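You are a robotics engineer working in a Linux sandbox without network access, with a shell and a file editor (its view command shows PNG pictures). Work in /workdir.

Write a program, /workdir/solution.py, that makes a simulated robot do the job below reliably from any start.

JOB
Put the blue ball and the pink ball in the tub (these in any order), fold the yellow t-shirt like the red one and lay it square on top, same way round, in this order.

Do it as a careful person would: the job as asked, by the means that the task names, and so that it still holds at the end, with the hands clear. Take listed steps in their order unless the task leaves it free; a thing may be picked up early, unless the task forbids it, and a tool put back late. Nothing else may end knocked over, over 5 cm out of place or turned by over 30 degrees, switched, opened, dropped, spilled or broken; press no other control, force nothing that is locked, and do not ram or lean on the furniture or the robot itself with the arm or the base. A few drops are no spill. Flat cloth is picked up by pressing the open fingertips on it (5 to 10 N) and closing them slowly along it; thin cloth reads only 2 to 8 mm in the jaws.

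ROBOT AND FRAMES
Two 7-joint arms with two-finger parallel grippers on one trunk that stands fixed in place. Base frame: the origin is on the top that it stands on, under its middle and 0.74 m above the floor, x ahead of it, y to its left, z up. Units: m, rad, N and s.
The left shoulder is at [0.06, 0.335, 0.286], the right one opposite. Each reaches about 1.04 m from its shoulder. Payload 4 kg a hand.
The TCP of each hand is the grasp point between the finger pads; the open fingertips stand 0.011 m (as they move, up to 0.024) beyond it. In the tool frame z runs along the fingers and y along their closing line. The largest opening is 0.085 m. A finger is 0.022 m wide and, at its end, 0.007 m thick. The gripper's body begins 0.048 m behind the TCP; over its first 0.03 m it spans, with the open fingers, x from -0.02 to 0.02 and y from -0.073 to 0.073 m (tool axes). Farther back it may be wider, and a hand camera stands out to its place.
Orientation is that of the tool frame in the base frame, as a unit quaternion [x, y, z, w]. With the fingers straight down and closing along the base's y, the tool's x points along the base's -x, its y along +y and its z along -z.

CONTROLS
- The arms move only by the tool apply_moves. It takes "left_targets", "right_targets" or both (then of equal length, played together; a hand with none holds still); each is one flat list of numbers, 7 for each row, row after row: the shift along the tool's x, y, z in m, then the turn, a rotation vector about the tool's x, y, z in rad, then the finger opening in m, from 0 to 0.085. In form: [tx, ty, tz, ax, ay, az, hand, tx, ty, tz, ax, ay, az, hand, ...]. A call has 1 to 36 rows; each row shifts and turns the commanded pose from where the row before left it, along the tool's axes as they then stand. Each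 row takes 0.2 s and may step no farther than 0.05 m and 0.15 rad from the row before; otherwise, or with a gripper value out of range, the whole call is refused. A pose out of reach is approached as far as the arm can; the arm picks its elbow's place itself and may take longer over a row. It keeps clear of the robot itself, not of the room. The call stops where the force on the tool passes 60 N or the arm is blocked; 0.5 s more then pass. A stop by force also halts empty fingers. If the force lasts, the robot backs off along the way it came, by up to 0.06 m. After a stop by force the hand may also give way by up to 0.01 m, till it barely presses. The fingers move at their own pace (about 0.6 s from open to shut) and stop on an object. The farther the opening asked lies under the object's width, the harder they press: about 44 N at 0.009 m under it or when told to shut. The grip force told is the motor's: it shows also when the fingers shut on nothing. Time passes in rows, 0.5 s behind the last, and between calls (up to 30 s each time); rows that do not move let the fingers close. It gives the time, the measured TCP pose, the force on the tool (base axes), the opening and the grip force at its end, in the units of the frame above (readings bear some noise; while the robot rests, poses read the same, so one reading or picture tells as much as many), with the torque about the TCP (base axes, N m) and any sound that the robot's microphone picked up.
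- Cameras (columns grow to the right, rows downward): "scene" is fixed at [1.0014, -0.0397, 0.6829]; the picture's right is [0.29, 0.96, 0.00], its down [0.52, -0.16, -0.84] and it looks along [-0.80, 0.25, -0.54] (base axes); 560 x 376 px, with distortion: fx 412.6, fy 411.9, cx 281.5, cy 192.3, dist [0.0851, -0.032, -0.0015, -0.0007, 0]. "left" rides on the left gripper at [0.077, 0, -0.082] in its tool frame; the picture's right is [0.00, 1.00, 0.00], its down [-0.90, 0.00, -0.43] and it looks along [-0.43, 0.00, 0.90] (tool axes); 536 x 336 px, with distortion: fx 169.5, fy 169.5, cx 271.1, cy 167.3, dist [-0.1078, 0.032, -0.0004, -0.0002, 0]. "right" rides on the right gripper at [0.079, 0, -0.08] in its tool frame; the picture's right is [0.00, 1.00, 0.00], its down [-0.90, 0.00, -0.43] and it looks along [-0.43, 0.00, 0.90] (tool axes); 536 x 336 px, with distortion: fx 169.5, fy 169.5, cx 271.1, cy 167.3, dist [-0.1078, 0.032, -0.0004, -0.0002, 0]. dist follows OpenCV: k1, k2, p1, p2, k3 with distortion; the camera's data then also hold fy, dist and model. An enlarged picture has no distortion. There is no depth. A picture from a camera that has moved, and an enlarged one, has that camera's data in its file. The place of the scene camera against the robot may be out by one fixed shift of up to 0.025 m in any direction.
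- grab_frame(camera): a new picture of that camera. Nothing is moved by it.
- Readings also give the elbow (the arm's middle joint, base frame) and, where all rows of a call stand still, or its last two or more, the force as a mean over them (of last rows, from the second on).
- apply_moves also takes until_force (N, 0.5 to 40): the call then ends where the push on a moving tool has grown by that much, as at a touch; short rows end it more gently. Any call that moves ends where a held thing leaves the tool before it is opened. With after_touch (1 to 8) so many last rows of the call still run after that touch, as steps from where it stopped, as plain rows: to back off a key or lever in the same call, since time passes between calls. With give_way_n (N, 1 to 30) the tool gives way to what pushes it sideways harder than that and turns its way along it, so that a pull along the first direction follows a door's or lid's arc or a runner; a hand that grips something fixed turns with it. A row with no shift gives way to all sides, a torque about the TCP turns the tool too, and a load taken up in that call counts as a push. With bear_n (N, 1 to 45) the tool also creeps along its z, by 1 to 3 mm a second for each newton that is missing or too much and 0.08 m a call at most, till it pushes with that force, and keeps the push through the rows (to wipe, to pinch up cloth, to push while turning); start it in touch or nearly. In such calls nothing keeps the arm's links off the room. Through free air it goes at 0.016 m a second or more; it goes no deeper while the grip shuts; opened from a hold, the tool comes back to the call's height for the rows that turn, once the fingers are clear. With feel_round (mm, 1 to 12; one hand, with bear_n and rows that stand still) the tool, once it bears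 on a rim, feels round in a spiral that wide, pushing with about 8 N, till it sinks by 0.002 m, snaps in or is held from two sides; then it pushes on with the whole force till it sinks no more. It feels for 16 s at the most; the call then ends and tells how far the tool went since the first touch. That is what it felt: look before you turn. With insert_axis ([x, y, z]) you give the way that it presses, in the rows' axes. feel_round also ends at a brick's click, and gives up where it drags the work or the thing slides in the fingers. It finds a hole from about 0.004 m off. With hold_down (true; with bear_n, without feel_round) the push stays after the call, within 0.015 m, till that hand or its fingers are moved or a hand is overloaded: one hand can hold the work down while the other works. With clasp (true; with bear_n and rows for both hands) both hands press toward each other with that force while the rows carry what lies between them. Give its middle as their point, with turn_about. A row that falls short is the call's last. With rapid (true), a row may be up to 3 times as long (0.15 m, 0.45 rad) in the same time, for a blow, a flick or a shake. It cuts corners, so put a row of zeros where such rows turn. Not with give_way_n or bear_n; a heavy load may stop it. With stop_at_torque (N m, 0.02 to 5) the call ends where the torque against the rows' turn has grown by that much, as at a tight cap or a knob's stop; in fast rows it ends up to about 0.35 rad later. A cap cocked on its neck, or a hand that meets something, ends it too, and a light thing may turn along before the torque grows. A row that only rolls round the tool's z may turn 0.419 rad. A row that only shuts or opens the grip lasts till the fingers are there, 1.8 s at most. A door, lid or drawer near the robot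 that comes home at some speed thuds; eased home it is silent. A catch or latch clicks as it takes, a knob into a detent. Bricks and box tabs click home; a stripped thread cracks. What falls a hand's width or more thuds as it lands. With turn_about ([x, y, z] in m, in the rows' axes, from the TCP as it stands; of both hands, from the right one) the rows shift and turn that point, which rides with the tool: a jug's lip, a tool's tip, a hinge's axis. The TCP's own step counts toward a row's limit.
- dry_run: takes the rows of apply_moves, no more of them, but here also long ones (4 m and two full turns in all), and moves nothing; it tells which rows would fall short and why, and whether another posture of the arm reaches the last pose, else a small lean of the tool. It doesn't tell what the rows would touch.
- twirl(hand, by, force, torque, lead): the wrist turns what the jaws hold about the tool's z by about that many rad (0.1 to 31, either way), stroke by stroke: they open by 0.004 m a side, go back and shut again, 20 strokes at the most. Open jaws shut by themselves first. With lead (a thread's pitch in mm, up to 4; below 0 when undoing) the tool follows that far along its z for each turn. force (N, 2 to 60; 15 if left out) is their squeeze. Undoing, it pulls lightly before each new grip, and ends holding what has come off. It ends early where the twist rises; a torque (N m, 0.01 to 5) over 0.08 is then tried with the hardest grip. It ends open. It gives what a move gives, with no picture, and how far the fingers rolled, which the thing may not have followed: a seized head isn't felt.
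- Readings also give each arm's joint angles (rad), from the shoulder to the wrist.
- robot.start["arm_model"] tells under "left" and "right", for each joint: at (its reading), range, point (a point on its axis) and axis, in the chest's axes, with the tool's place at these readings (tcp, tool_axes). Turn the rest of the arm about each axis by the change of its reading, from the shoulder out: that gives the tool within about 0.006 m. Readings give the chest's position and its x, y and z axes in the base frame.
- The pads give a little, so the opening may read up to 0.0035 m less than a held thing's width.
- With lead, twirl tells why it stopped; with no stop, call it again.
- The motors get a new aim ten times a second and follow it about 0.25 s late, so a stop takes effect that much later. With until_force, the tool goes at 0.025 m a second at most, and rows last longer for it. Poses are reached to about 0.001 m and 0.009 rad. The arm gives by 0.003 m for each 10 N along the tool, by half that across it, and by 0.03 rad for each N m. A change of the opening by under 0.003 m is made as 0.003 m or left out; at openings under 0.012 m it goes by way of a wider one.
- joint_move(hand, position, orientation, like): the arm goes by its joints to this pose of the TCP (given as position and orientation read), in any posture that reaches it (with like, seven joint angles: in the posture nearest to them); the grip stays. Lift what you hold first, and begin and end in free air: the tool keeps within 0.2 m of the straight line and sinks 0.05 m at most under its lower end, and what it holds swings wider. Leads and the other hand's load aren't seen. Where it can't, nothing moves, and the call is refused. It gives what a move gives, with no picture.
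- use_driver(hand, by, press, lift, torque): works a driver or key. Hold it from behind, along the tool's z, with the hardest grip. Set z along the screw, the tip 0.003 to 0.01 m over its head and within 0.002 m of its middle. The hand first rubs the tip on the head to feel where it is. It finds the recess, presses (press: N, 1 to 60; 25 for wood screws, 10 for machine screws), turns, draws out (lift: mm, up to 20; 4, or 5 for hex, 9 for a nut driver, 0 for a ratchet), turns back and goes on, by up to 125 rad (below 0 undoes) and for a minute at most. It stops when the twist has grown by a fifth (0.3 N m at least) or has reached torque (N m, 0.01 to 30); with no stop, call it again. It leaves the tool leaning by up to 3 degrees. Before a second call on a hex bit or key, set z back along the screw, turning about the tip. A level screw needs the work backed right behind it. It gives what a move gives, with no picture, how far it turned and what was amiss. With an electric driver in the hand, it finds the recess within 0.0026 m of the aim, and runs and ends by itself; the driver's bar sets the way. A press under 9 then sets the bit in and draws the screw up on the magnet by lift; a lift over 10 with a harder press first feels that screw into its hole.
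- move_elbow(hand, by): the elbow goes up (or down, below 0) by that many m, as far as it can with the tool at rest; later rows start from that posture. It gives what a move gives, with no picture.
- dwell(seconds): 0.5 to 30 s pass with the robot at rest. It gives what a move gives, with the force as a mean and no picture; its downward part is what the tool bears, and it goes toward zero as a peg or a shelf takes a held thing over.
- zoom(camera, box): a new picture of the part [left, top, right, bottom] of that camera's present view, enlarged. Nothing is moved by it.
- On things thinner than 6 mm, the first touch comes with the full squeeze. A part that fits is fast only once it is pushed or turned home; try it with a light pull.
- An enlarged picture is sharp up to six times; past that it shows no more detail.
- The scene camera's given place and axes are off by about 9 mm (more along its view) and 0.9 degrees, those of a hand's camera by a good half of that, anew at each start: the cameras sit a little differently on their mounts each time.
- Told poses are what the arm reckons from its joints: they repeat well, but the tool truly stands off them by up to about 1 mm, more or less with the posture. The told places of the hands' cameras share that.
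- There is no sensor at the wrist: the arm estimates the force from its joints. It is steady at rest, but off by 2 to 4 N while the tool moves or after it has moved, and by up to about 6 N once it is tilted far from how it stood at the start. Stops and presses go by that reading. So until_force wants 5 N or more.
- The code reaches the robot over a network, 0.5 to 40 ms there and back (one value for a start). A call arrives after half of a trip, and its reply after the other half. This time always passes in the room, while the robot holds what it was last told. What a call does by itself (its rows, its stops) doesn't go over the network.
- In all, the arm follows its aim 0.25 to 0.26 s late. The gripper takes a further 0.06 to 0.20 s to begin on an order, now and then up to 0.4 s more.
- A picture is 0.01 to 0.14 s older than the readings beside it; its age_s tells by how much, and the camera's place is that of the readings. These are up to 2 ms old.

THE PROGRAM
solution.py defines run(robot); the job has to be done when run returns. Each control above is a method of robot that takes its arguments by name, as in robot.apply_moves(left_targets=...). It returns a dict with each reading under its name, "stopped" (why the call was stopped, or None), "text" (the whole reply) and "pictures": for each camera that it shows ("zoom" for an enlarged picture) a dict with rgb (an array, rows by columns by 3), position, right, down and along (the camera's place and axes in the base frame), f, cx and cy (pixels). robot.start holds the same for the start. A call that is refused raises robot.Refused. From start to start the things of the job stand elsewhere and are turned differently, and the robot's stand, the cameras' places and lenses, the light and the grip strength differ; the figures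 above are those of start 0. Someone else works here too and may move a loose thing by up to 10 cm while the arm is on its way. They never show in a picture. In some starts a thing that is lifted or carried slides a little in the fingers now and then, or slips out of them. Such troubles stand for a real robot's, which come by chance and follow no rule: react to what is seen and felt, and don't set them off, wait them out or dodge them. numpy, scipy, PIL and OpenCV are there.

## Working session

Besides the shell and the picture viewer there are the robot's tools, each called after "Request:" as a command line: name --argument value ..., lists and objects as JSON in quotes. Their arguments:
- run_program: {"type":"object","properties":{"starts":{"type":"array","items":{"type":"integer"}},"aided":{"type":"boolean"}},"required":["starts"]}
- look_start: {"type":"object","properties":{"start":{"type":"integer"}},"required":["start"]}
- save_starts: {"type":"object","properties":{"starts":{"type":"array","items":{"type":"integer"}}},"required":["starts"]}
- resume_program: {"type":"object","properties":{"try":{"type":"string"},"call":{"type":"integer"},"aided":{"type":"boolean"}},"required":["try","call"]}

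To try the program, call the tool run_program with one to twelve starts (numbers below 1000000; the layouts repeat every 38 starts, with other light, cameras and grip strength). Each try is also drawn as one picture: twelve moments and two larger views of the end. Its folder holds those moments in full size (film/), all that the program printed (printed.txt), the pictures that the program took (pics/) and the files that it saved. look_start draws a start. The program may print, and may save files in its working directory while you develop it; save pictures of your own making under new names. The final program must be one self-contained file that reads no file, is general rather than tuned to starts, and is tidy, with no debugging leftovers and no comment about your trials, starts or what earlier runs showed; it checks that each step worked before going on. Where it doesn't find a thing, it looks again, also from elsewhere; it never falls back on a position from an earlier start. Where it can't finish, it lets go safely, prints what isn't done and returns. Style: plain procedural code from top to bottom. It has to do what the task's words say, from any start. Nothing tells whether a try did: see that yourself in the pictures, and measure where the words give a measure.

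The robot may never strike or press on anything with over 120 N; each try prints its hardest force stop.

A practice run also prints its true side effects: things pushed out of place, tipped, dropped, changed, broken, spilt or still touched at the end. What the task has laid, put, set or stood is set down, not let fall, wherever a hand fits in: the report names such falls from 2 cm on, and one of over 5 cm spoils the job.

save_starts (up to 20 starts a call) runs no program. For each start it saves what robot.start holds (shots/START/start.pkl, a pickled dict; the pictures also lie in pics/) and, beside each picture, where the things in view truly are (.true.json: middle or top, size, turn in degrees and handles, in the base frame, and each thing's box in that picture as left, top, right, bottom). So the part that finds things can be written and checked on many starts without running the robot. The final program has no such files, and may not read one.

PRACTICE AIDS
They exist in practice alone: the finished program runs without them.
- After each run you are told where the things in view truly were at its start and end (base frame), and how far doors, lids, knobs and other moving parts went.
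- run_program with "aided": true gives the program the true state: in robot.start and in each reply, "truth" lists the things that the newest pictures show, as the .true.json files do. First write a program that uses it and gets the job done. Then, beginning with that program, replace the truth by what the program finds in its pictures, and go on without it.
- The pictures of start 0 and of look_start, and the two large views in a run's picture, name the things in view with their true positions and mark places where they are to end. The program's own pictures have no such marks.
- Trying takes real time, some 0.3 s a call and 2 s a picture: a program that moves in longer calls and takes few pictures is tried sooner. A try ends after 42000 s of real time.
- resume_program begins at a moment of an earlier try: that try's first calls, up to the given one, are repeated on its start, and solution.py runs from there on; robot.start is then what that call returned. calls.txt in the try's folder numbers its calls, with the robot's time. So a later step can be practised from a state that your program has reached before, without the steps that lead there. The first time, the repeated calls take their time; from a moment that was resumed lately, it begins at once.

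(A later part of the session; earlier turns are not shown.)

View /workdir/view/a.png

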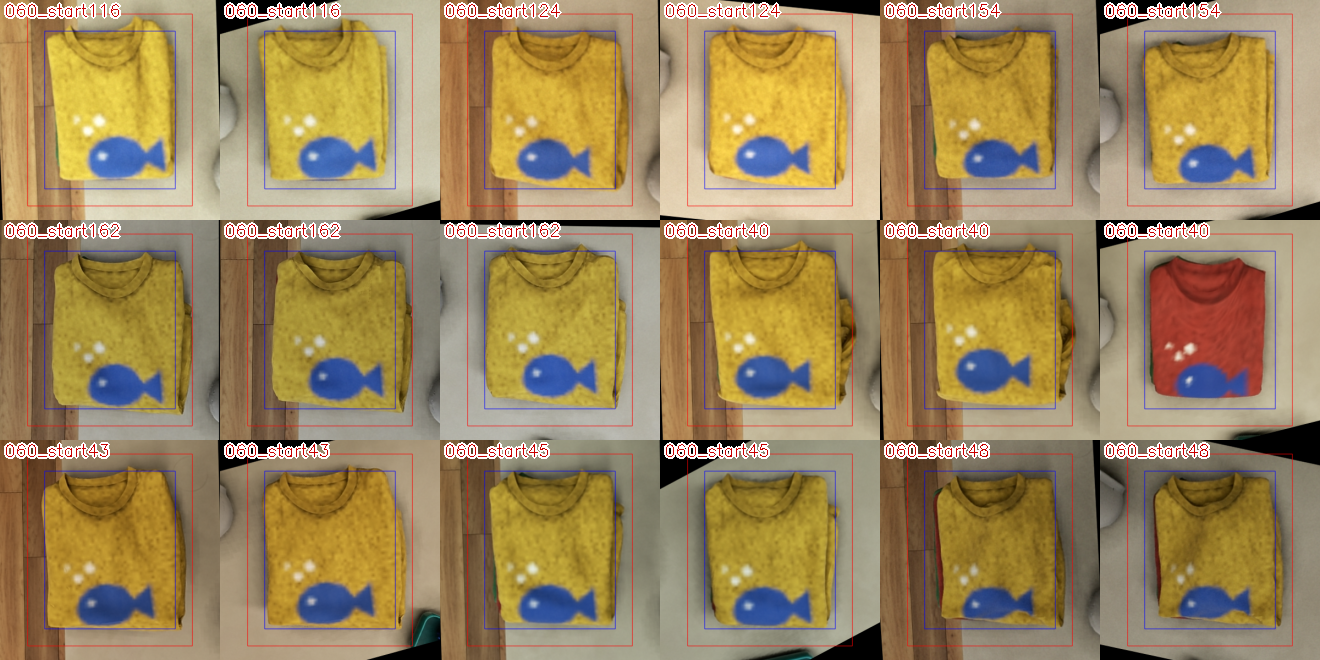

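```bash
cd /workdir && sed -n 1,520p solution.py
```

```text
from itertools import product

import cv2
import numpy as np
from scipy.ndimage import gaussian_filter1d
from scipy.optimize import least_squares, minimize
from scipy.spatial.transform import Rotation as Rot

HANDS = ('left', 'right')
SHOULDER = {'left': np.array([0.06, 0.335, 0.286]), 'right': np.array([0.06, -0.335, 0.286])}
UPPER_ARM, FOREARM, HAND, FINGERTIP = 0.421, 0.314, 0.334, 0.024
POLE = np.array([[0, 0, 0.03], [0.03, 0, 0.1]] + [[-0.23 * (z - 0.1), 0, z] for z in np.arange(0.16, 0.9, 0.06)])
OPEN = 0.085
BALL_HEIGHT, TUB_HEIGHT, PILE_HEIGHT, PACKET_HEIGHT = 0.048, 0.03, 0.042, 0.06
DRIFT = 0.14
PATIENCE = 2400
SWING = np.interp(np.arange(18), [3, 8, 12], [0, 0.07, 0])
SWEEP = np.array([[0.24, 0.55], [0.3, 0.25], [0.2, 0.8], [0.28, -0.05], [0.3, -0.28]])
UP = np.array([0.0, 0.0, 1.0])
BALLS = 'the balls are not both in the tub'
SHIRT = 'the yellow t-shirt does not lie neatly folded on the pile'
PLACES = 'the pile and the tub are not both back in their places'
S = {}  # The robot, its last reply, the poses of the hands, and where things were last seen.


# ---------------------------------------------------------------- poses
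# A pose is [x, y, z of the shut fingertips, yaw of the camera's side, lean along x, lean along y, opening].
# Angles are in degrees. A lean that is left out is chosen; any other value that is left out is kept.

def pose(p=None, z=None, yaw=None, lean=None, grip=None):
    q = np.full(7, np.nan)
    if p is not None:
        q[:len(p)] = p
    for part, value in ((2, z), (3, yaw), (slice(4, 6), lean), (6, grip)):
        if value is not None:
            q[part] = value
    return q


def unit(degrees):
    return np.array([np.cos(np.radians(degrees)), np.sin(np.radians(degrees))])


def heading(v):
    return np.degrees(np.arctan2(v[1], v[0]))


def nearest(angle, to, period=360):
    return to + (angle - to + period / 2) % period - period / 2


def size(v):
    return np.linalg.norm(v, axis=-1)


def axes(q):
    q = np.asarray(q, float)
    zero = np.zeros_like(q[..., 3])
    lean = Rot.from_rotvec(np.stack([q[..., 5], -q[..., 4], zero], -1), degrees=True)
    yaw = Rot.from_rotvec(np.stack([zero, zero, q[..., 3]], -1), degrees=True)
    return (lean * yaw).as_matrix() * [1, -1, -1]


def measured(hand, yaw_near):
    turn = Rot.from_quat(S['reply'][hand + '_orientation']).as_matrix()
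    along = turn[:, 2]
    flat = max(size(along[:2]), 1e-9)
    lean = along[:2] / flat * np.degrees(np.arctan2(flat, -along[2]))
    upright = Rot.from_rotvec([-lean[1], lean[0], 0], degrees=True).apply(turn[:, 0])
    tip = S['reply'][hand + '_position'] + FINGERTIP * along
    return np.array([*tip, nearest(heading(upright), yaw_near), *lean])


def outward(hand, p):
    return heading(np.array(p[:2]) - SHOULDER[hand][:2])


def raised(hand, z=0.12):
    return pose(z=max(S[hand][2], z))


def aside(hand):
    return pose([0.36, 0.435 if hand == 'left' else -0.33, 0.286], yaw=0, lean=(0, 0), grip=0.04)


def begin(robot):
    S.update(robot=robot, reply=robot.start, model=robot.start['arm_model'], offset={}, wall=-0.48, sweep=SWEEP, edge=None, pile=None)
    for hand in HANDS:
        roll = np.degrees(robot.start[hand + '_joint angles'][6]) * (1 if hand == 'right' else -1)
        S[hand] = np.r_[measured(hand, outward(hand, robot.start[hand + '_position']) + roll), OPEN]


# ---------------------------------------------------------------- arms

def arm(hand, q):
    """Points along an arm in the poses q (elbow up), and how far each pose is from being an easy one."""
    turn, top, tip = axes(q), SHOULDER[hand], q[:, :3]
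    along = turn[:, :, 2]
    wrist = tip - HAND * along
    reach = size(wrist - top)[:, None]
    line = (wrist - top) / reach
    lift = UP - line * line[:, 2:]
    part = np.minimum((UPPER_ARM ** 2 - FOREARM ** 2 + reach ** 2) / (2 * reach), UPPER_ARM)
    elbow = top + part * line + np.sqrt(UPPER_ARM ** 2 - part ** 2) * lift / (size(lift)[:, None] + 1e-9)
    forearm = np.einsum('nji,nj->ni', turn, wrist - elbow)
    bend = np.arctan2(size(forearm[:, :2]), forearm[:, 2])
    roll = nearest(heading(forearm.T), q[:, 3] - heading((wrist - top).T))
    camera = tip + turn @ [0.07, 0, -0.105]
    points = [top - z * UP + 0 * tip for z in (0.24, 0.16, 0.08)] + [top + (elbow - top) * k / 5 for k in range(5)]
    points += [elbow + (wrist - elbow) * k / 4 for k in range(4)] + [wrist + along * 0.06 * k for k in range(5)] + [camera]
    points = np.stack(points, 1)
    own = size(points[:, 13:, None] - points[:, None, :5]).min((1, 2))
    pole = size(points[:, 8:, None] - POLE).min((1, 2))
    strain = np.stack([0.275 - reach[:, 0], reach[:, 0] - 0.70, (bend - 1.92) * 0.3, 0.13 - size((wrist - top)[:, :2]),
                       0.105 - own, 0.085 - pole, 0.045 - points[:, 12:, 2].min(1), (abs(roll) - 150) * 0.002, (0.3 - bend) * 0.1,
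                       0.4 * (((top - elbow)[:, :2] * unit(heading(line.T)).T).sum(1) - 0.17), S['wall'] - points[:, :, 1].min(1)], 1)
    return points, np.maximum(strain, 0)


def strain(paths, room=0.125):
    (left, a), (right, b) = (arm(hand, paths[hand]) for hand in HANDS)
    gap = (size(left[:, :, None] - right[:, None]) - SWING[:, None] - SWING).min(2)
    return np.c_[a, b, np.maximum(room - gap, 0)]


def choose_leans(paths, room):
    """Fill in the free leans: smooth, small, within reach, and clear of the other arm and the pole."""
    leans = np.concatenate([paths[hand][:, 4:6] for hand in HANDS], 1)
    free = np.repeat(np.stack([paths[hand][:, 7] > 0 for hand in HANDS], 1), 2, 1)

    def trouble(values):
        paths['left'][:, 4:6], paths['right'][:, 4:6] = values[:, :2], values[:, 2:]
        return ((strain(paths, room) * 400) ** 2).sum(1)

    def cost(x):
        leans[free] = x
        base = trouble(leans)
        slope = np.stack([(trouble(leans + nudge) - base) / 0.01 for nudge in np.eye(4) * 0.01], 1) + 2 * leans / 40 ** 2
        change = np.diff(leans, axis=0) / 5
        slope[1:] += 2 * change / 5
        slope[:-1] -= 2 * change / 5
        return base.sum() + (change ** 2).sum() + ((leans / 40) ** 2).sum(), slope[free]

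    inward = np.concatenate([-unit(heading((paths[hand][:, :2] - SHOULDER[hand][:2]).T)).T for hand in HANDS], 1)
    results = []
    for guess in (leans.copy(), 25 * inward, 0 * inward) if free.any() else ():
        results.append(minimize(cost, guess[free], jac=True, method='L-BFGS-B', bounds=[(-55, 55)] * free.sum(), options={'maxiter': 60}))
        leans[free] = min(results, key=lambda result: result.fun).x
        if trouble(leans).max() < 15:
            break


def stretched(marks, counts):
    """Rows that go from mark to mark in so many even steps each."""
    at = np.r_[0, np.cumsum(counts)]
    return np.stack([np.interp(np.arange(at[-1] + 1), at, column) for column in np.transpose(marks)], 1)


def plan(ways, step, rows):
    """Rows of poses for both hands through their waypoints. An eighth column tells where the lean is free."""
    count, marks = len(next(iter(ways.values()))), {}
    for hand in HANDS:
        marks[hand] = [np.r_[S[hand], 0]]
        for q in ways.get(hand, [S[hand]] * count):
            marks[hand].append(np.r_[np.where(np.isnan(q), marks[hand][-1][:7], q), np.isnan(q[4])])
    changes = np.diff(list(marks.values()), axis=1)
    needed = np.maximum(size(changes[..., :3]) / step, size(changes[..., 3:6]) / 12).max(0)
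    return {hand: stretched(marks[hand], np.maximum(np.ceil(needed - 1e-6), rows)) for hand in HANDS}


def rows_of(path):
    turn = axes(path)
    tcp = path[:, :3] - FINGERTIP * turn[:, :, 2]
    shift = np.einsum('nji,nj->ni', turn[:-1], np.diff(tcp, axis=0))
    twist = Rot.from_matrix(np.einsum('nji,njk->nik', turn[:-1], turn[1:])).as_rotvec()
    return np.c_[shift, twist, np.clip(path[1:, 6], 0, OPEN)]


def tool_from_joints(hand, angles):
    """The tool's place and axes, its Jacobian and the elbow at these joint angles."""
    model = S['model'][hand]
    turn, shift, points, lines = np.eye(3), SHOULDER[hand][2] * UP, [], []
    for point, line, change in zip(np.array(model['point']), np.array(model['axis']), angles - model['at']):
        points.append(turn @ point + shift)
        lines.append(turn @ line)
        turn = turn @ cv2.Rodrigues(line * change)[0]
        shift = points[-1] - turn @ point
    tcp = turn @ model['tcp'] + shift
    return tcp, turn @ np.transpose(model['tool_axes']), np.c_[np.cross(lines, tcp - points), lines].T, points[3]


def follow(hand, angles, path, used=1):
    """The joint angles and the elbow along a path, as the arm moves the joints that it uses no more than it must."""
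    postures, elbows = [], []
    for tip, wanted in zip(path[:, :3], axes(path)):
        for part in (0.4, 0.7, 1.0):
            tcp, turn, slope, elbow = tool_from_joints(hand, angles)
            miss, slope = np.r_[tip - FINGERTIP * wanted[:, 2] - tcp, Rot.from_matrix(wanted @ turn.T).as_rotvec()], slope * used
            angles = angles + part * slope.T @ np.linalg.solve(slope @ slope.T + 1e-4 * np.eye(6), miss)
        postures.append(angles)
        elbows.append(tool_from_joints(hand, angles)[3])
    return np.array(postures), np.array(elbows)


def elbow_drift(hand, path):
    """How far the elbow will swing aside along a path. A shoulder or wrist that winds up counts as a swing too."""
    postures, elbows = follow(hand, np.array(S['reply'][hand + '_joint angles'], float), path)
    return np.maximum(size(elbows - arm(hand, path)[0][:, 8]), (abs(postures) * [0, 0, 0.1, 0, 0.055, 0, 0]).max(1))


def set_elbow(hand):
    """Bring the elbow back up. A free hand in free air also unwinds its shoulder."""
    q, side = S[hand], 1 if hand == 'right' else -1
    if q[2] > 0.095 and not holds_cloth(hand):
        guess = np.array([side * np.radians(outward(hand, q)), 0.3, 0, 1.5, 0, 1.3, side * np.radians(q[3] - outward(hand, q))])
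        like = follow(hand, guess, np.tile(q, (4, 1)), np.arange(7) != 2)[0][-1]
        try:
            S['reply'] = S['robot'].joint_move(hand=hand, position=(q[:3] - FINGERTIP * axes(q)[:, 2]).tolist(),
                                               orientation=Rot.from_matrix(axes(q)).as_quat().tolist(), like=like.tolist())
            return
        except S['robot'].Refused:
            pass
    S['reply'] = S['robot'].move_elbow(hand=hand, by=0.1)


def rows_with_elbow_up(hand, path):
    """Set the elbow right if it has swung aside; gives the number of rows for which it will stay so."""
    drift = elbow_drift(hand, path)
    if drift.max() > DRIFT and drift[0] > 0.06:
        set_elbow(hand)
        drift = elbow_drift(hand, path)
    too_far = drift > max(DRIFT, drift[0] + 0.03)
    return min(max(too_far.argmax() - 1, 3) if too_far.any() else 36, 12 if drift.max() > 0.1 and path[:, 2].max() > 0.25 else 36, len(path) - 1)


def play(paths, hands, options):
    """Play the rows of the hands that move. Gives the rows that are left where the arms fell short."""
    steps = np.array([rows_of(paths[hand]) for hand in hands])
    counts = np.maximum(np.ceil(np.maximum(size(steps[..., :3]) / 0.048, size(steps[..., 3:6]) / 0.14).max(0)), 1)
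    paths = {hand: stretched(path, counts) for hand, path in paths.items()}
    while len(paths['left']) > 1:
        count = min(rows_with_elbow_up(hand, paths[hand][:37]) for hand in hands)
        part = {hand: paths[hand][:count + 1, :7] for hand in hands}
        S['reply'] = S['robot'].apply_moves(**{hand + '_targets': rows_of(path).ravel().tolist() for hand, path in part.items()}, **options)
        misses = {hand: part[hand][:, :6] - measured(hand, part[hand][-1, 3]) for hand in hands}
        arrived = not S['reply']['stopped'] and all(size(miss[-1, :3]) < 0.015 and size(miss[-1, 3:]) < 6 for miss in misses.values())
        reached = {hand: count if arrived else (size(miss[:, :3]) + size(miss[:, 3:]) / 500).argmin() for hand, miss in misses.items()}
        for hand in hands:
            S[hand] = part[hand][reached[hand]].copy()
            if options or not arrived:
                S[hand][:6] = measured(hand, S[hand][3])
        if not arrived:
            return {hand: np.r_[[np.r_[S[hand], 0]], path[min(reached.values()):]] for hand, path in paths.items()}
        paths = {hand: path[count:] for hand, path in paths.items()}
    return None


def move(left=None, right=None, step=0.045, rows=1, **options):
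    """Take the hands through their waypoints, with more room between the arms if they block each other. Tells whether they got there."""
    ways = {hand: way if isinstance(way, list) else [way] for hand, way in zip(HANDS, (left, right)) if way is not None}
    paths = plan(ways, np.array(step), np.array(rows))
    for room in (0.125, 0.165):
        choose_leans(paths, room)
        paths = play(paths, list(ways), options)
        if paths is None or options or 'other arm' not in (S['reply']['stopped'] or 'other arm'):
            break
        for hand in HANDS:
            set_elbow(hand)
    return paths is None


# ---------------------------------------------------------------- cameras

def project(picture, points):
    d = np.asarray(points, float) - picture['position']
    depth = d @ picture['along']
    x, y = (d @ picture[axis] / np.maximum(depth, 1e-3) for axis in ('right', 'down'))
    if picture.get('dist') is not None:
        k1, k2, p1, p2 = picture['dist'][:4]
        r2 = np.minimum(x * x + y * y, 25)
        s = 1 + k1 * r2 + k2 * r2 * r2
        x, y = x * s + 2 * p1 * x * y + p2 * (r2 + 2 * x * x), y * s + p1 * (r2 + 2 * y * y) + 2 * p2 * x * y
    u = np.where(depth > 1e-3, picture['f'] * x + picture['cx'], -1e4)
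    return np.stack([u, picture.get('fy', picture['f']) * y + picture['cy']], -1)


def viewpoint(place, target, yaw):
    """The pose that puts the hand's camera at a place, looking at a target."""
    way = np.subtract(target, place) / size(np.subtract(target, place))
    lean = least_squares(lambda l: axes([0, 0, 0, yaw, *l]) @ [-0.43, 0, 0.903] - way, [0.0, 0.0]).x
    return pose(place - axes([0, 0, 0, yaw, *lean]) @ [0.078, 0, -0.081 - FINGERTIP], yaw=yaw, lean=lean)


def photo(camera):
    return S['robot'].grab_frame(camera=camera)['pictures'][camera]


def enlarged(camera, picture, points):
    pixels, whole = project(picture, points), np.array(picture['rgb'].shape[1::-1])
    corner = np.clip(pixels.min(0), 0, whole - 60)
    box = np.r_[corner, np.clip(pixels.max(0), corner + 60, whole)]
    return S['robot'].zoom(camera=camera, box=[int(v) for v in box])['pictures']['zoom']


# ---------------------------------------------------------------- pinching cloth

def pinch_poses(spots, z=0.0):
    """Poses for pinches, given as hand: (place, wished yaw). The tool leans only about its closing line, so both fingertips touch."""
    swing, tilt = (grid.ravel() for grid in np.meshgrid(np.arange(-90, 91, 15.0), np.arange(-30, 46, 5.0)))
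    options = {hand: np.array([np.r_[S[hand] if holds_cloth(hand) else aside(hand), 0]]) for hand in HANDS}
    for hand, (place, yaw) in spots.items():
        q = np.c_[np.tile(place[:2], (len(tilt), 1)), z + 0.011 * abs(np.sin(np.radians(tilt))), yaw + swing, (tilt * unit(yaw + swing)).T,
                  0 * tilt, (tilt / 30) ** 2 + (swing / 35) ** 2]
        options[hand] = q[(((arm(hand, q)[1] * 400) ** 2).sum(1) + q[:, 7]).argsort()[:60]]
    picks = np.meshgrid(*(range(len(options[hand])) for hand in HANDS))
    pairs = {hand: options[hand][pick.ravel()] for hand, pick in zip(HANDS, picks)}
    cost = ((strain(pairs) * 400) ** 2).sum(1) + pairs['left'][:, 7] + pairs['right'][:, 7]
    return {hand: pairs[hand][cost.argmin(), :7] for hand in spots}, cost.min()


def holds_cloth(hand, least=0.0003):
    return S[hand][6] == 0 and S['reply'][hand + '_grip_width'] > least


def pinch(spots, width=0.04, press=0.0005, z=0.0):
    """Press the open fingertips on the cloth and shut them, once more and harder if they catch little or nothing."""
    poses = pinch_poses(spots, z)[0]
    for depth in (press, press + 0.0015):
        if any(map(holds_cloth, poses)):
            move(**{hand: pose(lean=S[hand][4:6], grip=width) for hand in poses})
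        ways = {hand: [raised(hand)] + [aside(hand)] * 5 for hand in HANDS if not holds_cloth(hand)}
        for hand, q in poses.items():
            here = dict(p=q[:2], yaw=q[3], lean=q[4:6])
            ways[hand] = [raised(hand, z + (0.03 if size(S[hand][:2] - q[:2]) < 0.02 else 0.11)), pose(q[:2], z + 0.1, q[3], grip=width),
                          pose(z=q[2] + 0.03, **here), pose(z=q[2] - depth, **here), pose(z=q[2] + 0.001 - depth, grip=0, **here), pose(**here)]
        if not move(**ways, rows=[1, 1, 2, 2, 1, 1]):
            return False
        poses = {hand: np.r_[q[:2] + 0.008 * q[4:6] / max(size(q[4:6]), 10), q[2:]] for hand, q in poses.items() if not holds_cloth(hand, 0.001)}
        if not poses:
            break
    return all(map(holds_cloth, poses))


# ---------------------------------------------------------------- finding things
# A patch is the list of the map's points that a thing covers. A box is [x, y, heading, length, width].

CELL = 0.002
MAP = np.array([-0.3, -1.0]) + CELL * np.stack(np.mgrid[:560, :1000], -1)


def colours(picture):
    """Which pixels show which colour, judged against the colour of the table."""
    rgb = cv2.GaussianBlur(picture['rgb'].astype(np.float32), (0, 0), 0.7) + 2
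    bright = rgb.max(2)
    pale = rgb[(rgb.min(2) > 0.62 * bright) & (bright > 0.55 * np.percentile(bright, 95))]
    r, g, b = np.moveaxis(rgb / (np.median(pale, 0) if len(pale) > 100 else bright.mean()), 2, 0)
    lit = np.maximum(np.maximum(r, g), b) > 0.17
    return {'yellow': lit & (b < 0.47 * g) & (g > 0.62 * r) & (g < 1.1 * r),
            'red': lit & (g < 0.52 * r) & (b < 1.35 * g) & (b < 0.6 * r),
            'pink': lit & (g < 0.78 * r) & (b > 1.2 * g) & (b < 1.1 * r),
            'blue': lit & (r < 0.55 * b) & (g < 0.62 * b),
            'teal': lit & (r < 0.62 * g) & (g > 0.7 * b) & (g < 1.25 * b),
            'floor': lit & (b < 0.75 * r) & (b > 0.47 * g) & (b < 0.9 * g) & (g > 0.55 * r) & (g < 0.9 * r)}


def chart(picture, z):
    """The colours of a picture, redrawn on the map for things at the height z."""
    pixels = project(picture, np.dstack([MAP, np.full(MAP.shape[:2], z)])).astype(np.float32)
    return {name: cv2.remap(mask.astype(np.float32), pixels, None, cv2.INTER_LINEAR) > 0.5 for name, mask in colours(picture).items()}


def disc(radius):
    return cv2.getStructuringElement(cv2.MORPH_ELLIPSE, (2 * round(radius / CELL) + 1,) * 2)


def outlines(mask, bridge=0.002):
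    """Outlines of the patches in a mask, in the map's cells, largest first."""
    mask = cv2.morphologyEx(mask.astype(np.uint8), cv2.MORPH_CLOSE, disc(bridge))
    mask = cv2.morphologyEx(mask, cv2.MORPH_OPEN, disc(0.002))
    return sorted(cv2.findContours(mask, cv2.RETR_EXTERNAL, cv2.CHAIN_APPROX_NONE)[0], key=cv2.contourArea, reverse=True)


def filled(outline):
    return cv2.drawContours(np.zeros(MAP.shape[:2], np.uint8), [outline], -1, 1, -1) > 0


def area(patch):
    return len(patch) * CELL ** 2


def in_frame(points, origin, degrees):
    """Points as distances along a heading and to its left."""
    return (points - origin[:2]) @ np.stack([unit(degrees), unit(degrees + 90)], 1)


def from_frame(points, origin, degrees):
    return origin[:2] + np.asarray(points) @ np.stack([unit(degrees), unit(degrees + 90)])


def box_round(patch):
    middle, sides, turn = cv2.minAreaRect(patch.astype(np.float32))
    return np.array([*middle, turn + 90 * (sides[1] > sides[0]), max(sides) + CELL, min(sides) + CELL])


def find_shirt(picture, z=0.005):
    """The yellow shirt: its outline, its patch and the patch of its print."""
    seen = chart(picture, z)
    for outline in outlines((seen['yellow'] | seen['blue']) & (MAP[..., 0] < S['edge'] + 0.02), 0.005)[:4]:
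        inside = cv2.dilate(filled(outline).astype(np.uint8), disc(0.002)) > 0
        if area(MAP[inside & seen['yellow']]) > 0.008:
            outline = outlines(inside)[0][:, 0]
            return {'outline': MAP[outline[:, 1], outline[:, 0]], 'patch': MAP[inside], 'print': MAP[inside & seen['blue']]}
    return None


def find_ball(picture, colour):
    """The middle of the roundest ball-sized patch of a colour that is not a print on a shirt."""
    seen, balls = chart(picture, BALL_HEIGHT / 2), []
    for outline in outlines(seen[colour])[:6]:
        inside = filled(outline)
        box = box_round(MAP[inside])
        ring = (cv2.dilate(inside.astype(np.uint8), disc(0.02)) > 0) & ~inside
        cloth = (seen['red'] | seen['yellow'])[ring].mean()
        if 0.033 < box[4] < 0.065 and box[3] < 0.085 and cloth < 0.25:
            balls.append((size(box[3:] - BALL_HEIGHT) + 0.2 * cloth, MAP[inside].mean(0)))
    return min(balls, key=lambda ball: ball[0])[1] if balls else None


def find_tub(picture):
    """The box round the tub's rim. Balls in it may hide parts of the rim."""
    teal = chart(picture, TUB_HEIGHT)['teal']
    parts = sorted((teal & filled(outline) for outline in outlines(cv2.dilate(teal.astype(np.uint8), disc(0.012)))[:5]), key=np.sum)
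    box = box_round(MAP[parts[-1]]) if parts else np.zeros(5)
    return box if 0.12 < box[3] < 0.16 and 0.062 < box[4] < 0.1 else None


def find_top(picture, colour, z):
    """The patch of a folded shirt that lies on top of the pile."""
    seen = chart(picture, z)
    found = outlines(seen[colour] & (MAP[..., 1] > 0.05))
    return MAP[filled(cv2.convexHull(found[0]))] if found and cv2.contourArea(found[0]) * CELL ** 2 > 0.015 else None


def find_pile(picture):
    """The box of the pile with its height, heading away from the collar: there the corners are cut away, and at the other end lies the print."""
    for colour, z in (('red', PILE_HEIGHT), ('yellow', PACKET_HEIGHT)):
        patch = find_top(picture, colour, z)
        if patch is None:
            continue
        box = box_round(patch)
        blue = MAP[chart(picture, z)['blue']]
        blue = blue[(abs(in_frame(blue, box, box[2])) < box[3:] / 2).all(1)]
        if area(patch) > 0.8 * box[3] * box[4] and 0.15 < box[4] < box[3] < 0.27 and area(blue) > 0.001:
            return np.r_[box[:2], nearest(nearest(box[2], heading(blue.mean(0) - box[:2]), 90), 0), box[3:], z]
    return None


def find_edge(picture):
    """How far ahead the table ends."""
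    floor = cv2.morphologyEx(chart(picture, 0)['floor'].astype(np.uint8), cv2.MORPH_OPEN, disc(0.014)) > 0
    floor = (floor & (MAP[..., 0] > 0.2))[:, abs(MAP[0, :, 1] - 0.15) < 0.45]
    return np.median(MAP[floor.argmax(0), 0, 0][floor.any(0)]) if floor.any(0).sum() > 100 else None


def corners(outline):
    """For each point of an outline: how unlike the corner of a cut piece it is, and the way into the cloth."""
    outline = gaussian_filter1d(outline, 1, axis=0, mode='wrap')
    back, ahead = (np.stack([np.roll(outline, way * k, 0) - outline for k in range(2, 21)]) for way in (1, -1))
    arms = [side[-1] / size(side[-1])[:, None] for side in (back, ahead)]
    bent = sum(abs(np.einsum('kni,ni->kn', side, line[:, ::-1] * [1, -1])).mean(0) for side, line in zip((back, ahead), arms))
    angle = np.degrees(np.arccos(np.clip((arms[0] * arms[1]).sum(1), -1, 1)))
    inward = (arms[0] + arms[1]) / (size(arms[0] + arms[1])[:, None] + 1e-9)
    inside = [cv2.pointPolygonTest(outline.astype(np.float32), tuple(p), False) > 0 for p in outline + 0.012 * inward]
    return np.where(inside, bent / 0.002 + np.maximum(abs(angle - 85) - 15, 0) / 15, np.inf), inward


def open_area():
    """How much of the table the shirt covers at least once it has fallen open."""
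    return np.interp(S['edge'], [0.34, 0.46], [0.05, 0.068])


def find_hem(shirt, slack):
    """The two corners of the hem, left and right as seen from the collar, if the shirt has such a straight and square end."""
    patch, outline, found = shirt['patch'], shirt['outline'], []
    depth = np.interp(area(patch), [0.055, 0.09], [0.05, 0.09])
    for way in range(0, 360, 3) if area(patch) > open_area() else ():
        u, v = in_frame(patch, patch.mean(0), way).T
        end, rim = u > u.max() - depth, outline[in_frame(outline, patch.mean(0), way)[:, 0] > u.max() - 0.8 * depth]
        width = np.ptp(v[end])
        flaw = 1 - area(patch[end]) / (depth * width) + 4 * max(0.29 - width, width - 0.34, 0) + 3 * max(abs(v[end].mean()) - 0.015, 0)
        ends = rim[[(rim @ unit(way + turn)).argmax() for turn in (52, -52)]]
        if area(shirt['print']) < 0.003 or size(in_frame(shirt['print'].mean(0), ends.mean(0), way) + [0.22, 0]) < 0.06:
            found.append((flaw, ends))
    flaw, ends = min(found, key=lambda hem: hem[0], default=(1, None))
    return ends if flaw < slack else None


# ---------------------------------------------------------------- looking

def hand_for(place):
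    return 'left' if place[1] > 0.2 else 'right'


def round_foot(hand, place):
    """A waypoint in front of the arm's own foot, if the way to a place leads past that."""
    crossing = (S[hand][1] - SHOULDER[hand][1]) * (place[1] - SHOULDER[hand][1]) < 0 and min(S[hand][0], place[0]) < 0.3
    return pose([0.34, SHOULDER[hand][1], max(S[hand][2], 0.25)]) if crossing else raised(hand)


def view(place, reach, turn=0, hand=None):
    """An enlarged picture of the table round a place, from a hand held above it."""
    place, hand = np.array(place[:2]), hand or hand_for(place)
    yaw = turn + (20 if place[1] > 0.4 else 0)
    spots = np.array([viewpoint([place[0] + ahead, place[1], 0.48], [*(place - 0.155 * unit(yaw)), 0], yaw) for ahead in (0, 0.03, 0.06, 0.1)])
    spot = spots[np.maximum(arm(hand, spots)[1].max(1), 0.005).argmin()]
    spot[6] = OPEN
    ways = {side: [raised(side), aside(side), aside(side), aside(side)] for side in HANDS if size(S[side][:2] - place) < 0.42 and not holds_cloth(side)}
    move(**{**ways, hand: [raised(hand), round_foot(hand, spot), spot, spot]})
    S['wide'] = photo(hand)
    picture = enlarged(hand, S['wide'], np.c_[from_frame(reach * np.array([[0.7, 1], [0.7, -1], [-0.7, 1], [-0.7, -1]]), place, yaw), np.zeros(4)])
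```

```bash
cd /workdir && sed -n 520,900p solution.py
```

```text
    picture = enlarged(hand, S['wide'], np.c_[from_frame(reach * np.array([[0.7, 1], [0.7, -1], [-0.7, 1], [-0.7, -1]]), place, yaw), np.zeros(4)])
    return {**picture, 'position': np.r_[from_frame(-S['offset'].get(hand, np.zeros(2)), picture['position'], yaw), picture['position'][2]]}


def find(finder, near, reach=0.36):
    """Look for a thing near a place, then from the sides, then all over the table."""
    for place, turn in [(near, 0), (near, 40), (near, -40)] + [(place, 0) for place in S['sweep']]:
        found = finder(view(place, reach, turn))
        if found is not None:
            return found
        reach = 0.42
    return None


# ---------------------------------------------------------------- balls

def box_gap(boxes, points):
    """How far boxes are from the nearest of some points; below 0 where one is inside."""
    gap, (c, s) = np.inf, unit(boxes[..., 2])
    for point in points:
        x, y = np.moveaxis(point - boxes[..., :2], -1, 0)
        along, across = abs(x * c + y * s) - boxes[..., 3] / 2, abs(y * c - x * s) - boxes[..., 4] / 2
        gap = np.minimum(gap, np.hypot(np.maximum(along, 0), np.maximum(across, 0)) + np.minimum(np.maximum(along, across), 0))
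    return gap


def rim(box):
    steps = np.linspace(-0.5, 0.5, 9)
    return from_frame([p for a in steps for b in (-0.5, 0.5) for p in ([a, b], [b, a])] * box[3:], box, box[2])


def grasp_pose(hand, place, z, yaws, near=()):
    """The easiest pose at a place that has one of these yaws and keeps the open fingers off the points near it."""
    yaw, tilt = (grid.ravel() for grid in np.meshgrid(nearest(np.array(yaws), outward(hand, place)), np.arange(-20, 41, 5.0)))
    q = np.c_[np.tile([*place[:2], z], (len(yaw), 1)), yaw, (tilt * unit(yaw)).T, 0 * yaw]
    room = box_gap(np.c_[q[:, :2], yaw + 90, np.tile([0.11, 0.025], (len(yaw), 1))], near)
    cost = ((arm(hand, q)[1] * 400) ** 2).sum(1) + (tilt / 20) ** 2 + ((yaw - S[hand][3]) / 120) ** 2 + (np.maximum(0.025 - room, 0) * 150) ** 2
    return q[cost.argmin()]


def backed(q, distance, grip=np.nan):
    return np.r_[q[:3] - distance * axes(q)[:, 2], q[3:6], grip]


def holds_ball(hand):
    return S['reply'][hand + '_grip_width'] > BALL_HEIGHT - 0.007


def take_ball(hand, colour, ball, near):
    for _ in range(3):
        q = grasp_pose(hand, ball, 0.013, np.arange(0, 360, 15.0), near)
        move(**{hand: [raised(hand), backed(q, 0.13, OPEN), backed(q, 0.08), backed(q, 0.08)]})
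        seen = find_ball(photo(hand), colour)
        if seen is None or size(seen - ball) > 0.15:
            return False
        ball, shift = seen, size(seen - ball)
        if shift < 0.02:
            q[:2] = ball
            if move(**{hand: [backed(q, 0.06), backed(q, 0)]}, until_force=15):
                move(**{hand: [pose(lean=q[4:6], grip=BALL_HEIGHT - 0.011), pose(lean=q[4:6]), backed(q, 0.1)]})
            return holds_ball(hand)
    return False


def set_ball_in_tub(hand, tub, other):
    """Lower the held ball into the end of the tub that is farther from the other ball."""
    for _ in range(3):
        end = max((from_frame([a, 0], tub, tub[2]) for a in (-0.033, 0.033)), key=lambda p: size(p - other))
        q = grasp_pose(hand, end, TUB_HEIGHT - 0.001, [tub[2], tub[2] + 180])
        above = backed(q, 0.13) - np.r_[0.04 * unit(q[3]), np.zeros(5)]
        move(**{hand: [raised(hand), above, above]})
        seen = find_tub(photo(hand))
        if not holds_ball(hand):
            return
        if seen is None:
            continue
        tub, shift = seen, seen[:2] - tub[:2]
        if size(shift) < 0.02:
            q[:2] += shift
            move(**{hand: backed(q, 0.045)})
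            move(**{hand: backed(q, 0)}, until_force=8)
            move(**{hand: [pose(lean=q[4:6], grip=0.065), pose(lean=q[4:6]), backed(q, 0.1)]})
            return
    put_down(hand)


def put_down(hand):
    move(**{hand: [pose(S['taken from'], 0.12), pose(z=0.05)]})
    move(**{hand: pose(z=0.013)}, until_force=8)
    move(**{hand: [pose(grip=OPEN), pose(), raised(hand)]})


def in_tub(ball, tub):
    return box_gap(tub, [ball]) < -0.01


def tub_and_balls(picture):
    things = find_tub(picture), {colour: find_ball(picture, colour) for colour in ('blue', 'pink')}, find_pile(picture)
    return None if things[0] is None or any(ball is None for ball in things[1].values()) else things


def put_balls_in_tub():
    for _ in range(8):
        found = find(tub_and_balls, S['sweep'][0], 0.42)
        if found is None:
            return False
        tub, balls, pile = found
        S['tub'], hand = tub, hand_for(tub)
        left_over = sorted((colour for colour in balls if not in_tub(balls[colour], tub)), key=lambda colour: -size(balls[colour] - tub[:2]))
        if not left_over:
            return True
        S['taken from'] = balls.pop(left_over[0])
        other, = balls.values()
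        things = np.concatenate([rim(box[:5]) for box in (tub, np.r_[other, 0, 0.045, 0.045], pile) if box is not None])
        if take_ball(hand, left_over[0], S['taken from'], things):
            set_ball_in_tub(hand, tub, other)
    return False


# ---------------------------------------------------------------- moving the pile and the tub
# Only the left hand reaches the pile where it stands. So it is slid round the left arm's foot to a station, and pushed back at the end.

def station():
    return np.array([np.clip(S['edge'] - 0.06, 0.265, 0.29), 0.21])


def lane():
    return min(station()[0] + 0.015, S['edge'] - 0.055)


def slide_pile(marks):
    """Press the open fingertips on the pile, as near its middle as they reach, and take it through some poses, cutting the corners a little."""
    way, options = stretched(marks, np.ceil(size(np.diff(marks, axis=0) * [1, 1, 0.002]) / 0.02 + 0.01)), []
    way[1:-1] = gaussian_filter1d(way, 1.5, axis=0, mode='nearest')[1:-1]
    for ahead, turn, tilt in product((0.0, 0.02, 0.04), range(-140, 81, 20), range(-30, 31, 5)):
        places, yaws = [from_frame(ahead * unit(turn), box, box[2]) for box in way], way[:, 2] + turn
        q = np.c_[places, PILE_HEIGHT - 0.005 + 0 * yaws, yaws, (tilt * unit(yaws)).T, OPEN + 0 * yaws]
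        options.append(((max(arm('left', q)[1].max(), q[:, 0].max() + 0.035 - S['edge']) * 400) ** 2 + (tilt / 15) ** 2 + (ahead / 0.02) ** 2, q))
    q = min(options, key=lambda option: option[0])[1]
    if move(left=[raised('left'), backed(q[0], 0.09, OPEN), backed(q[0], 0.03), q[0]], step=[0.045, 0.045, 0.03, 0.015]):
        move(left=list(q), step=0.025, rows=[6] + [1] * (len(q) - 1), bear_n=12)
        S['pile'] = np.r_[way[-1], S['pile'][3:]]
    move(left=backed(S['left'], 0.08), step=0.03)


def turn_pile(pile, to):
    """Turn the pile clockwise, with a fingertip low against each of its ends, near opposite corners."""
    ways, count = {}, int((pile[2] - to) / 10) + 2
    turns = np.r_[pile[2], np.linspace(pile[2], to, count), to]
    middles = np.c_[pile[0] + 0 * turns, np.interp(turns, [pile[2] - 40, pile[2]], [0.14, pile[1]])]
    for hand, side in zip(HANDS, (1, -1)):
        reaches = 0.124 + np.r_[0.03, np.zeros(count), 0.018]
        way = [pose(from_frame([side * reach, -side * 0.06], place, turn), 0.007, turn, -26 * unit(turn / 2) if side > 0 else (20, 0), 0)
               for reach, place, turn in zip(reaches, middles, turns)]
        ways[hand] = [raised(hand), backed(way[0], 0.13), *way, backed(way[-1], 0.13)]
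    move(**ways, step=[0.045, 0.045, 0.035] + [0.015] * (count + 1) + [0.045])


def push_pile(hand, pile, side, half, goal):
    """Push the pile to a goal with the open fingertips low against one side. They set out square to it, and steer it gently to the goal's heading."""
    centre, face = pile[:2], pile[2] + side
    marks = [(centre, face, 0.06), (centre, face, 0.006)]
    while (ahead := (goal[:2] - centre) @ unit(face)) > 0.003:
        turn = np.clip(goal[2] + side - face, -3, 3)
        aslant = np.clip(nearest(heading(goal[:2] - centre) - face, 0), -19 - 3.5 * min(turn, 0), 19 - 3.5 * max(turn, 0))
        centre, face = centre + min(ahead, 0.018) * unit(face + aslant), face + turn
        marks.append((centre, face, 0.006))
    yaw = nearest(face, outward(hand, pile), 180) - face
    options = [np.array([pose(place - (half + gap) * unit(way), (tilt - 46) / 3500, yaw + way, tilt * unit(way), OPEN)
                         for place, way, gap in marks + [(centre, face, 0.026)]]) for tilt in range(26, 55, 7)]
    q = min(options, key=lambda q: max(arm(hand, q)[1][:, :2].max(), 0.003))
    other = HANDS[hand == 'left']
    ways = {other: [raised(other), aside(other) + np.r_[0, 0.2 * (other == 'left'), 0.1, np.zeros(4)], pose(), pose()],
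            hand: [raised(hand), pose(q[0, :2] - 0.03 * unit(face), 0.16, q[0, 3], grip=OPEN), backed(q[0], 0.05), q[0]]}
    if move(**ways, step=[0.045, 0.045, 0.045, 0.02]):
        move(**{hand: list(q[1:])}, step=0.021)
    move(**{hand: [backed(S[hand], 0.05), pose(z=0.17)]})


def push_tub(tub, shift):
    """Push the tub along its length with two fingertips, as nearly by a shift as that goes."""
    face = nearest(tub[2], heading(shift), 180)
    way = unit(np.clip(heading(shift), face - 10, face + 10))
    start = tub[:2] - (tub[3] / 2 + 0.006) * unit(face)
    end = start + (shift @ way) * way
    above = pose(start - 0.022 * unit(face), 0.12, nearest(face, outward('left', tub), 180), grip=0.035)
    if move(left=[raised('left'), above, pose(z=0.06)]) and move(left=pose(z=0.012), until_force=10):
        move(left=[pose(start), pose(end), pose(end - 0.015 * unit(face))], step=0.015)
    move(left=raised('left'))


def see_pile(near):
    """Find the pile, and look again from right above it if it was elsewhere than thought."""
    S['pile'] = find(find_pile, near, 0.34)
    if S['pile'] is not None and size(S['pile'][:2] - near[:2]) > 0.05:
        S['pile'] = find(find_pile, S['pile'], 0.34)
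    return S['pile']


def move_tub(place):
    """Push the tub until it is level with a place."""
    for _ in range(4):
        tub = find(find_tub, S['tub'], 0.3)
        if tub is None:
            break
        S['tub'], shift = tub, place - tub[:2]
        if abs(shift @ unit(tub[2])) < 0.015:
            return True
        push_tub(tub, shift)
        S['tub'] = place
    return False


def bring_pile():
    """Push the tub out of the way, slide the pile out from beside the arm's foot, and then to its station, turning its collar to the right."""
    near = np.array([lane(), S['home'][1]]) if 'home' in S else SWEEP[0] - [0.1, 0]
    for _ in range(7):
        pile, near = see_pile(near), station()
        if pile is None or pile[5] != PILE_HEIGHT:
            break
        if 'home' not in S:
            S['tub'] = tub = find(find_tub, S['tub'], 0.3)
            if tub is None:
                break
            S['home'], S['tub home'] = np.r_[pile[0], max(pile[1], min(pile[1] + 0.02, 0.535)), np.clip(5, pile[2] - 14, pile[2] + 14)], tub[:2]
            way = unit(np.clip(90, nearest(tub[2], 90, 180) - 10, nearest(tub[2], 90, 180) + 10))
            if not move_tub(tub[:2] + way * max(S['home'][1] + 0.22 - tub[1], 0) / way[1]):
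                break
        if pile[1] > 0.35 and pile[0] < lane() - 0.03:
            near = np.array([lane(), min(pile[1] + 0.02, S['home'][1])])
            slide_pile([pile[:3], [*near, S['home'][2]]])
        elif pile[1] > 0.35:
            slide_pile([pile[:3], [lane(), near[1] + 0.05, 90], [*near, 90]])
        elif size(pile[:2] - near) > 0.025 or abs(pile[2] - 90) > 7:
            slide_pile([pile[:3], [near[0], near[1] + abs(pile[2] - 90) / 500, (pile[2] + 90) / 2], [*near, 90]])
        else:
            return True
    return False


def put_pile_back():
    """Turn the pile back and push it home, first past the arm's foot and then in beside it. Then push the tub back too."""
    home, near = S['home'], station() if S['pile'] is None else S['pile']
    corner = np.array([station()[0], min(home[1], 0.645), np.clip(home[2], -3, 8)])
    for _ in range(8):
        pile = see_pile(near)
        if pile is None:
            break
        shift, near = home[:2] - pile[:2], pile[:2]
        if pile[2] > 32 and pile[1] < 0.35:
            turn_pile(pile, 10)
        elif pile[1] < corner[1] - 0.025 and pile[0] > 0.22:
            near = corner
            push_pile('right', pile, 90, 0.088, corner)
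        elif shift[0] < -0.024:
            near = home
            push_pile('left', pile, 180, 0.096, home)
        else:
            return move_tub(S['tub home']) and size(shift) < 0.04
    return False


# ---------------------------------------------------------------- spreading the shirt
# Which way a sleeve is likely to lie after each kind of move.

SLEEVE_SIDE = {'lay': [-1, -0.3], 'unroll': [1, -0.15], 'shake': [1, 0], 'second shake': [0, 1]}


def middle():
    """The middle of the free part of the table."""
    return np.array([min(S['edge'] - 0.125, 0.28), -0.02])


def see_shirt():
    hand = 'left' if holds_cloth('right') else 'right'
    place = np.array([S['edge'] / 2 + 0.03, 0.03 if hand == 'left' else 0])
    for turn, shift in ((0, 0), (25, 0.12), (-25, -0.15)):
        found = find_shirt(view(place + [0, shift], 0.39, turn, hand))
        if found is not None:
            return found
    return None


def calibrate(hand, place):
    """Find by how much a hand's camera is off: the shirt's print seems to move when the camera is turned round above it."""
    turns = outward(hand, place) + np.array([75, -75]) * (1 if hand == 'right' else -1)
    shirts = [find_shirt(view(place, 0.24, turn, hand)) for turn in turns]
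    if all(shirt is not None and area(shirt['print']) > 0.003 for shirt in shirts):
        first, second = (shirt['print'].mean(0) for shirt in shirts)
        offset = np.linalg.solve(np.stack([unit(turns + a) @ [1, -1] for a in (0, 90)], 1), first - second)
        if size(offset) < 0.025:
            S['offset'][hand] = offset


def on_table(place):
    return np.array([min(place[0], S['edge'] - 0.022), place[1]])


def height_under(place):
    return PILE_HEIGHT if S['pile'] is not None and box_gap(S['pile'], [place[:2]]) < 0.02 else 0


def let_go(hands=HANDS):
    """Lower what the hands hold, open them and lift them off."""
    empty = [hand for hand in hands if S[hand][6] == 0 and not holds_cloth(hand)]
    if empty:
        move(**{hand: [pose(grip=0.03), raised(hand), aside(hand)] for hand in empty})
    hands = [hand for hand in hands if holds_cloth(hand)]
    if any(S[hand][2] > 0.1 for hand in hands):
        shift = middle() - np.mean([S[hand][:2] for hand in hands], 0)
        move(**{hand: pose(S[hand][:2] + shift, 0.06) for hand in hands})
    if hands:
        back = max(np.mean([S[hand][0] for hand in hands]) - S['edge'] + 0.05, 0)
        move(**{hand: [pose([S[hand][0] - back], height_under(S[hand]) + 0.008), pose(grip=0.04), pose(), pose(z=0.11)] for hand in hands}, step=[0.03, 1, 1, 0.04])


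def corner_spot(shirt, hand, cost, depth=0.016):
    """Where and which way to pinch the best corner that a hand can reach."""
    flaw, inward = corners(shirt['outline'])
    spots = shirt['outline'] + depth * inward
    cost = np.minimum(flaw, 6) + cost + 100 * np.isinf(flaw) + 200 * np.maximum(spots[:, 0] - S['edge'] + 0.025, 0)
    for _ in range(8):
        i = cost.argmin()
        if pinch_poses({hand: (on_table(spots[i]), nearest(heading(inward[i]), outward(hand, spots[i]), 180))})[1] < 12:
            break
        cost[size(spots - spots[i]) < 0.04] += 100
    return on_table(spots[i]), heading(inward[i])


def trail(twist=0):
    """Lift the shirt in the right hand till it hangs free, and lay it down drawn out long, away from the table's edge."""
    first, last, z = (np.interp(S['edge'], [0.33, 0.46], ends) for ends in ([0.16, 0.21], [0.22, 0.42], [0.59, 0.53]))
    start, end = np.array([first, 0.12]), np.array([last, -0.32])
    way = [pose(z=0.25), pose(start, z, np.clip(S['right'][3] + twist, -75, 145)), pose(),
           pose(start + 0.25 * (end - start), 0.36), pose(start + 0.8 * (end - start), 0.12), pose(end, 0.07)]
    if not move(right=way, rows=[1, 1, 4, 1, 1, 1]):
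        let_go()


def draw_out(shirt, cost):
    """Draw the shirt out by one corner. The right hand keeps hold."""
    let_go()
    place, inward = corner_spot(shirt, 'right', cost, 0.013)
    twist = nearest(np.interp(S['edge'], [0.33, 0.46], [-12, 5]) - inward, 0)
    if pinch({'right': (place, nearest(inward, 45 - twist / 2, 180))}, 0.03):
        trail(twist)


def pair_heading():
    return nearest(heading(S['left'][:2] - S['right'][:2]), 90)


def carry(way, span, **options):
    """Move both hands, a span apart, through waypoints (their middle, their height, the heading from right to left)."""
    start, ways = pair_heading(), {hand: [] for hand in HANDS}
    marks = np.array([[*(S['left'][:3] + S['right'][:3]) / 2, start]] + [[*place, z, turn] for place, z, turn in way])
    parts = np.maximum(np.ceil(abs(np.diff(marks[:, 3])) / 20), 1)
    for x, y, z, turn in np.transpose([np.interp(np.arange(1, parts.sum() + 1), np.r_[0, np.cumsum(parts)], column) for column in marks.T]):
        for hand, side in zip(HANDS, (1, -1)):
            place = [x, y] + side * span / 2 * unit(turn)
            ways[hand].append(pose(place, z, np.clip(S[hand][3] + turn - start, *outward(hand, place) + np.array([-150, 150]))))
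    return move(**ways, **options) and all(holds_cloth(hand) for hand in HANDS)


def share_out(places, up):
    """Give two places on the hem to the hands. Also gives the heading between the hands that will bring the collar to the right."""
    choices = []
    for left, right in (places, places[::-1]):
        start = nearest(heading(left - right), 90)
        final = 180 * (nearest(up - start, 0) > 0)
        spots = {hand: (place, nearest(up + 90, (outward(hand, place) + outward(hand, middle()) - final + start) / 2, 180))
                 for hand, place in zip(HANDS, (left, right))}
        choices.append((pinch_poses(spots)[1] + ((start - 90) / 60) ** 2 + (abs(start - final) > 135), spots, final))
    return min(choices, key=lambda choice: choice[0])[1:]


def shake_out(spots):
    """Pinch with the hands that are free, hang the shirt between both hands and lay it down towards the robot. The right hand keeps hold."""
    done = pinch({hand: (place, nearest(inward, outward(hand, place), 180)) for hand, (place, inward) in spots.items()}, 0.035)
    if done:
        span = np.interp(size(S['left'][:3] - S['right'][:3]), [0.22, 0.3, 0.39], [0.25, 0.315, 0.43])
```

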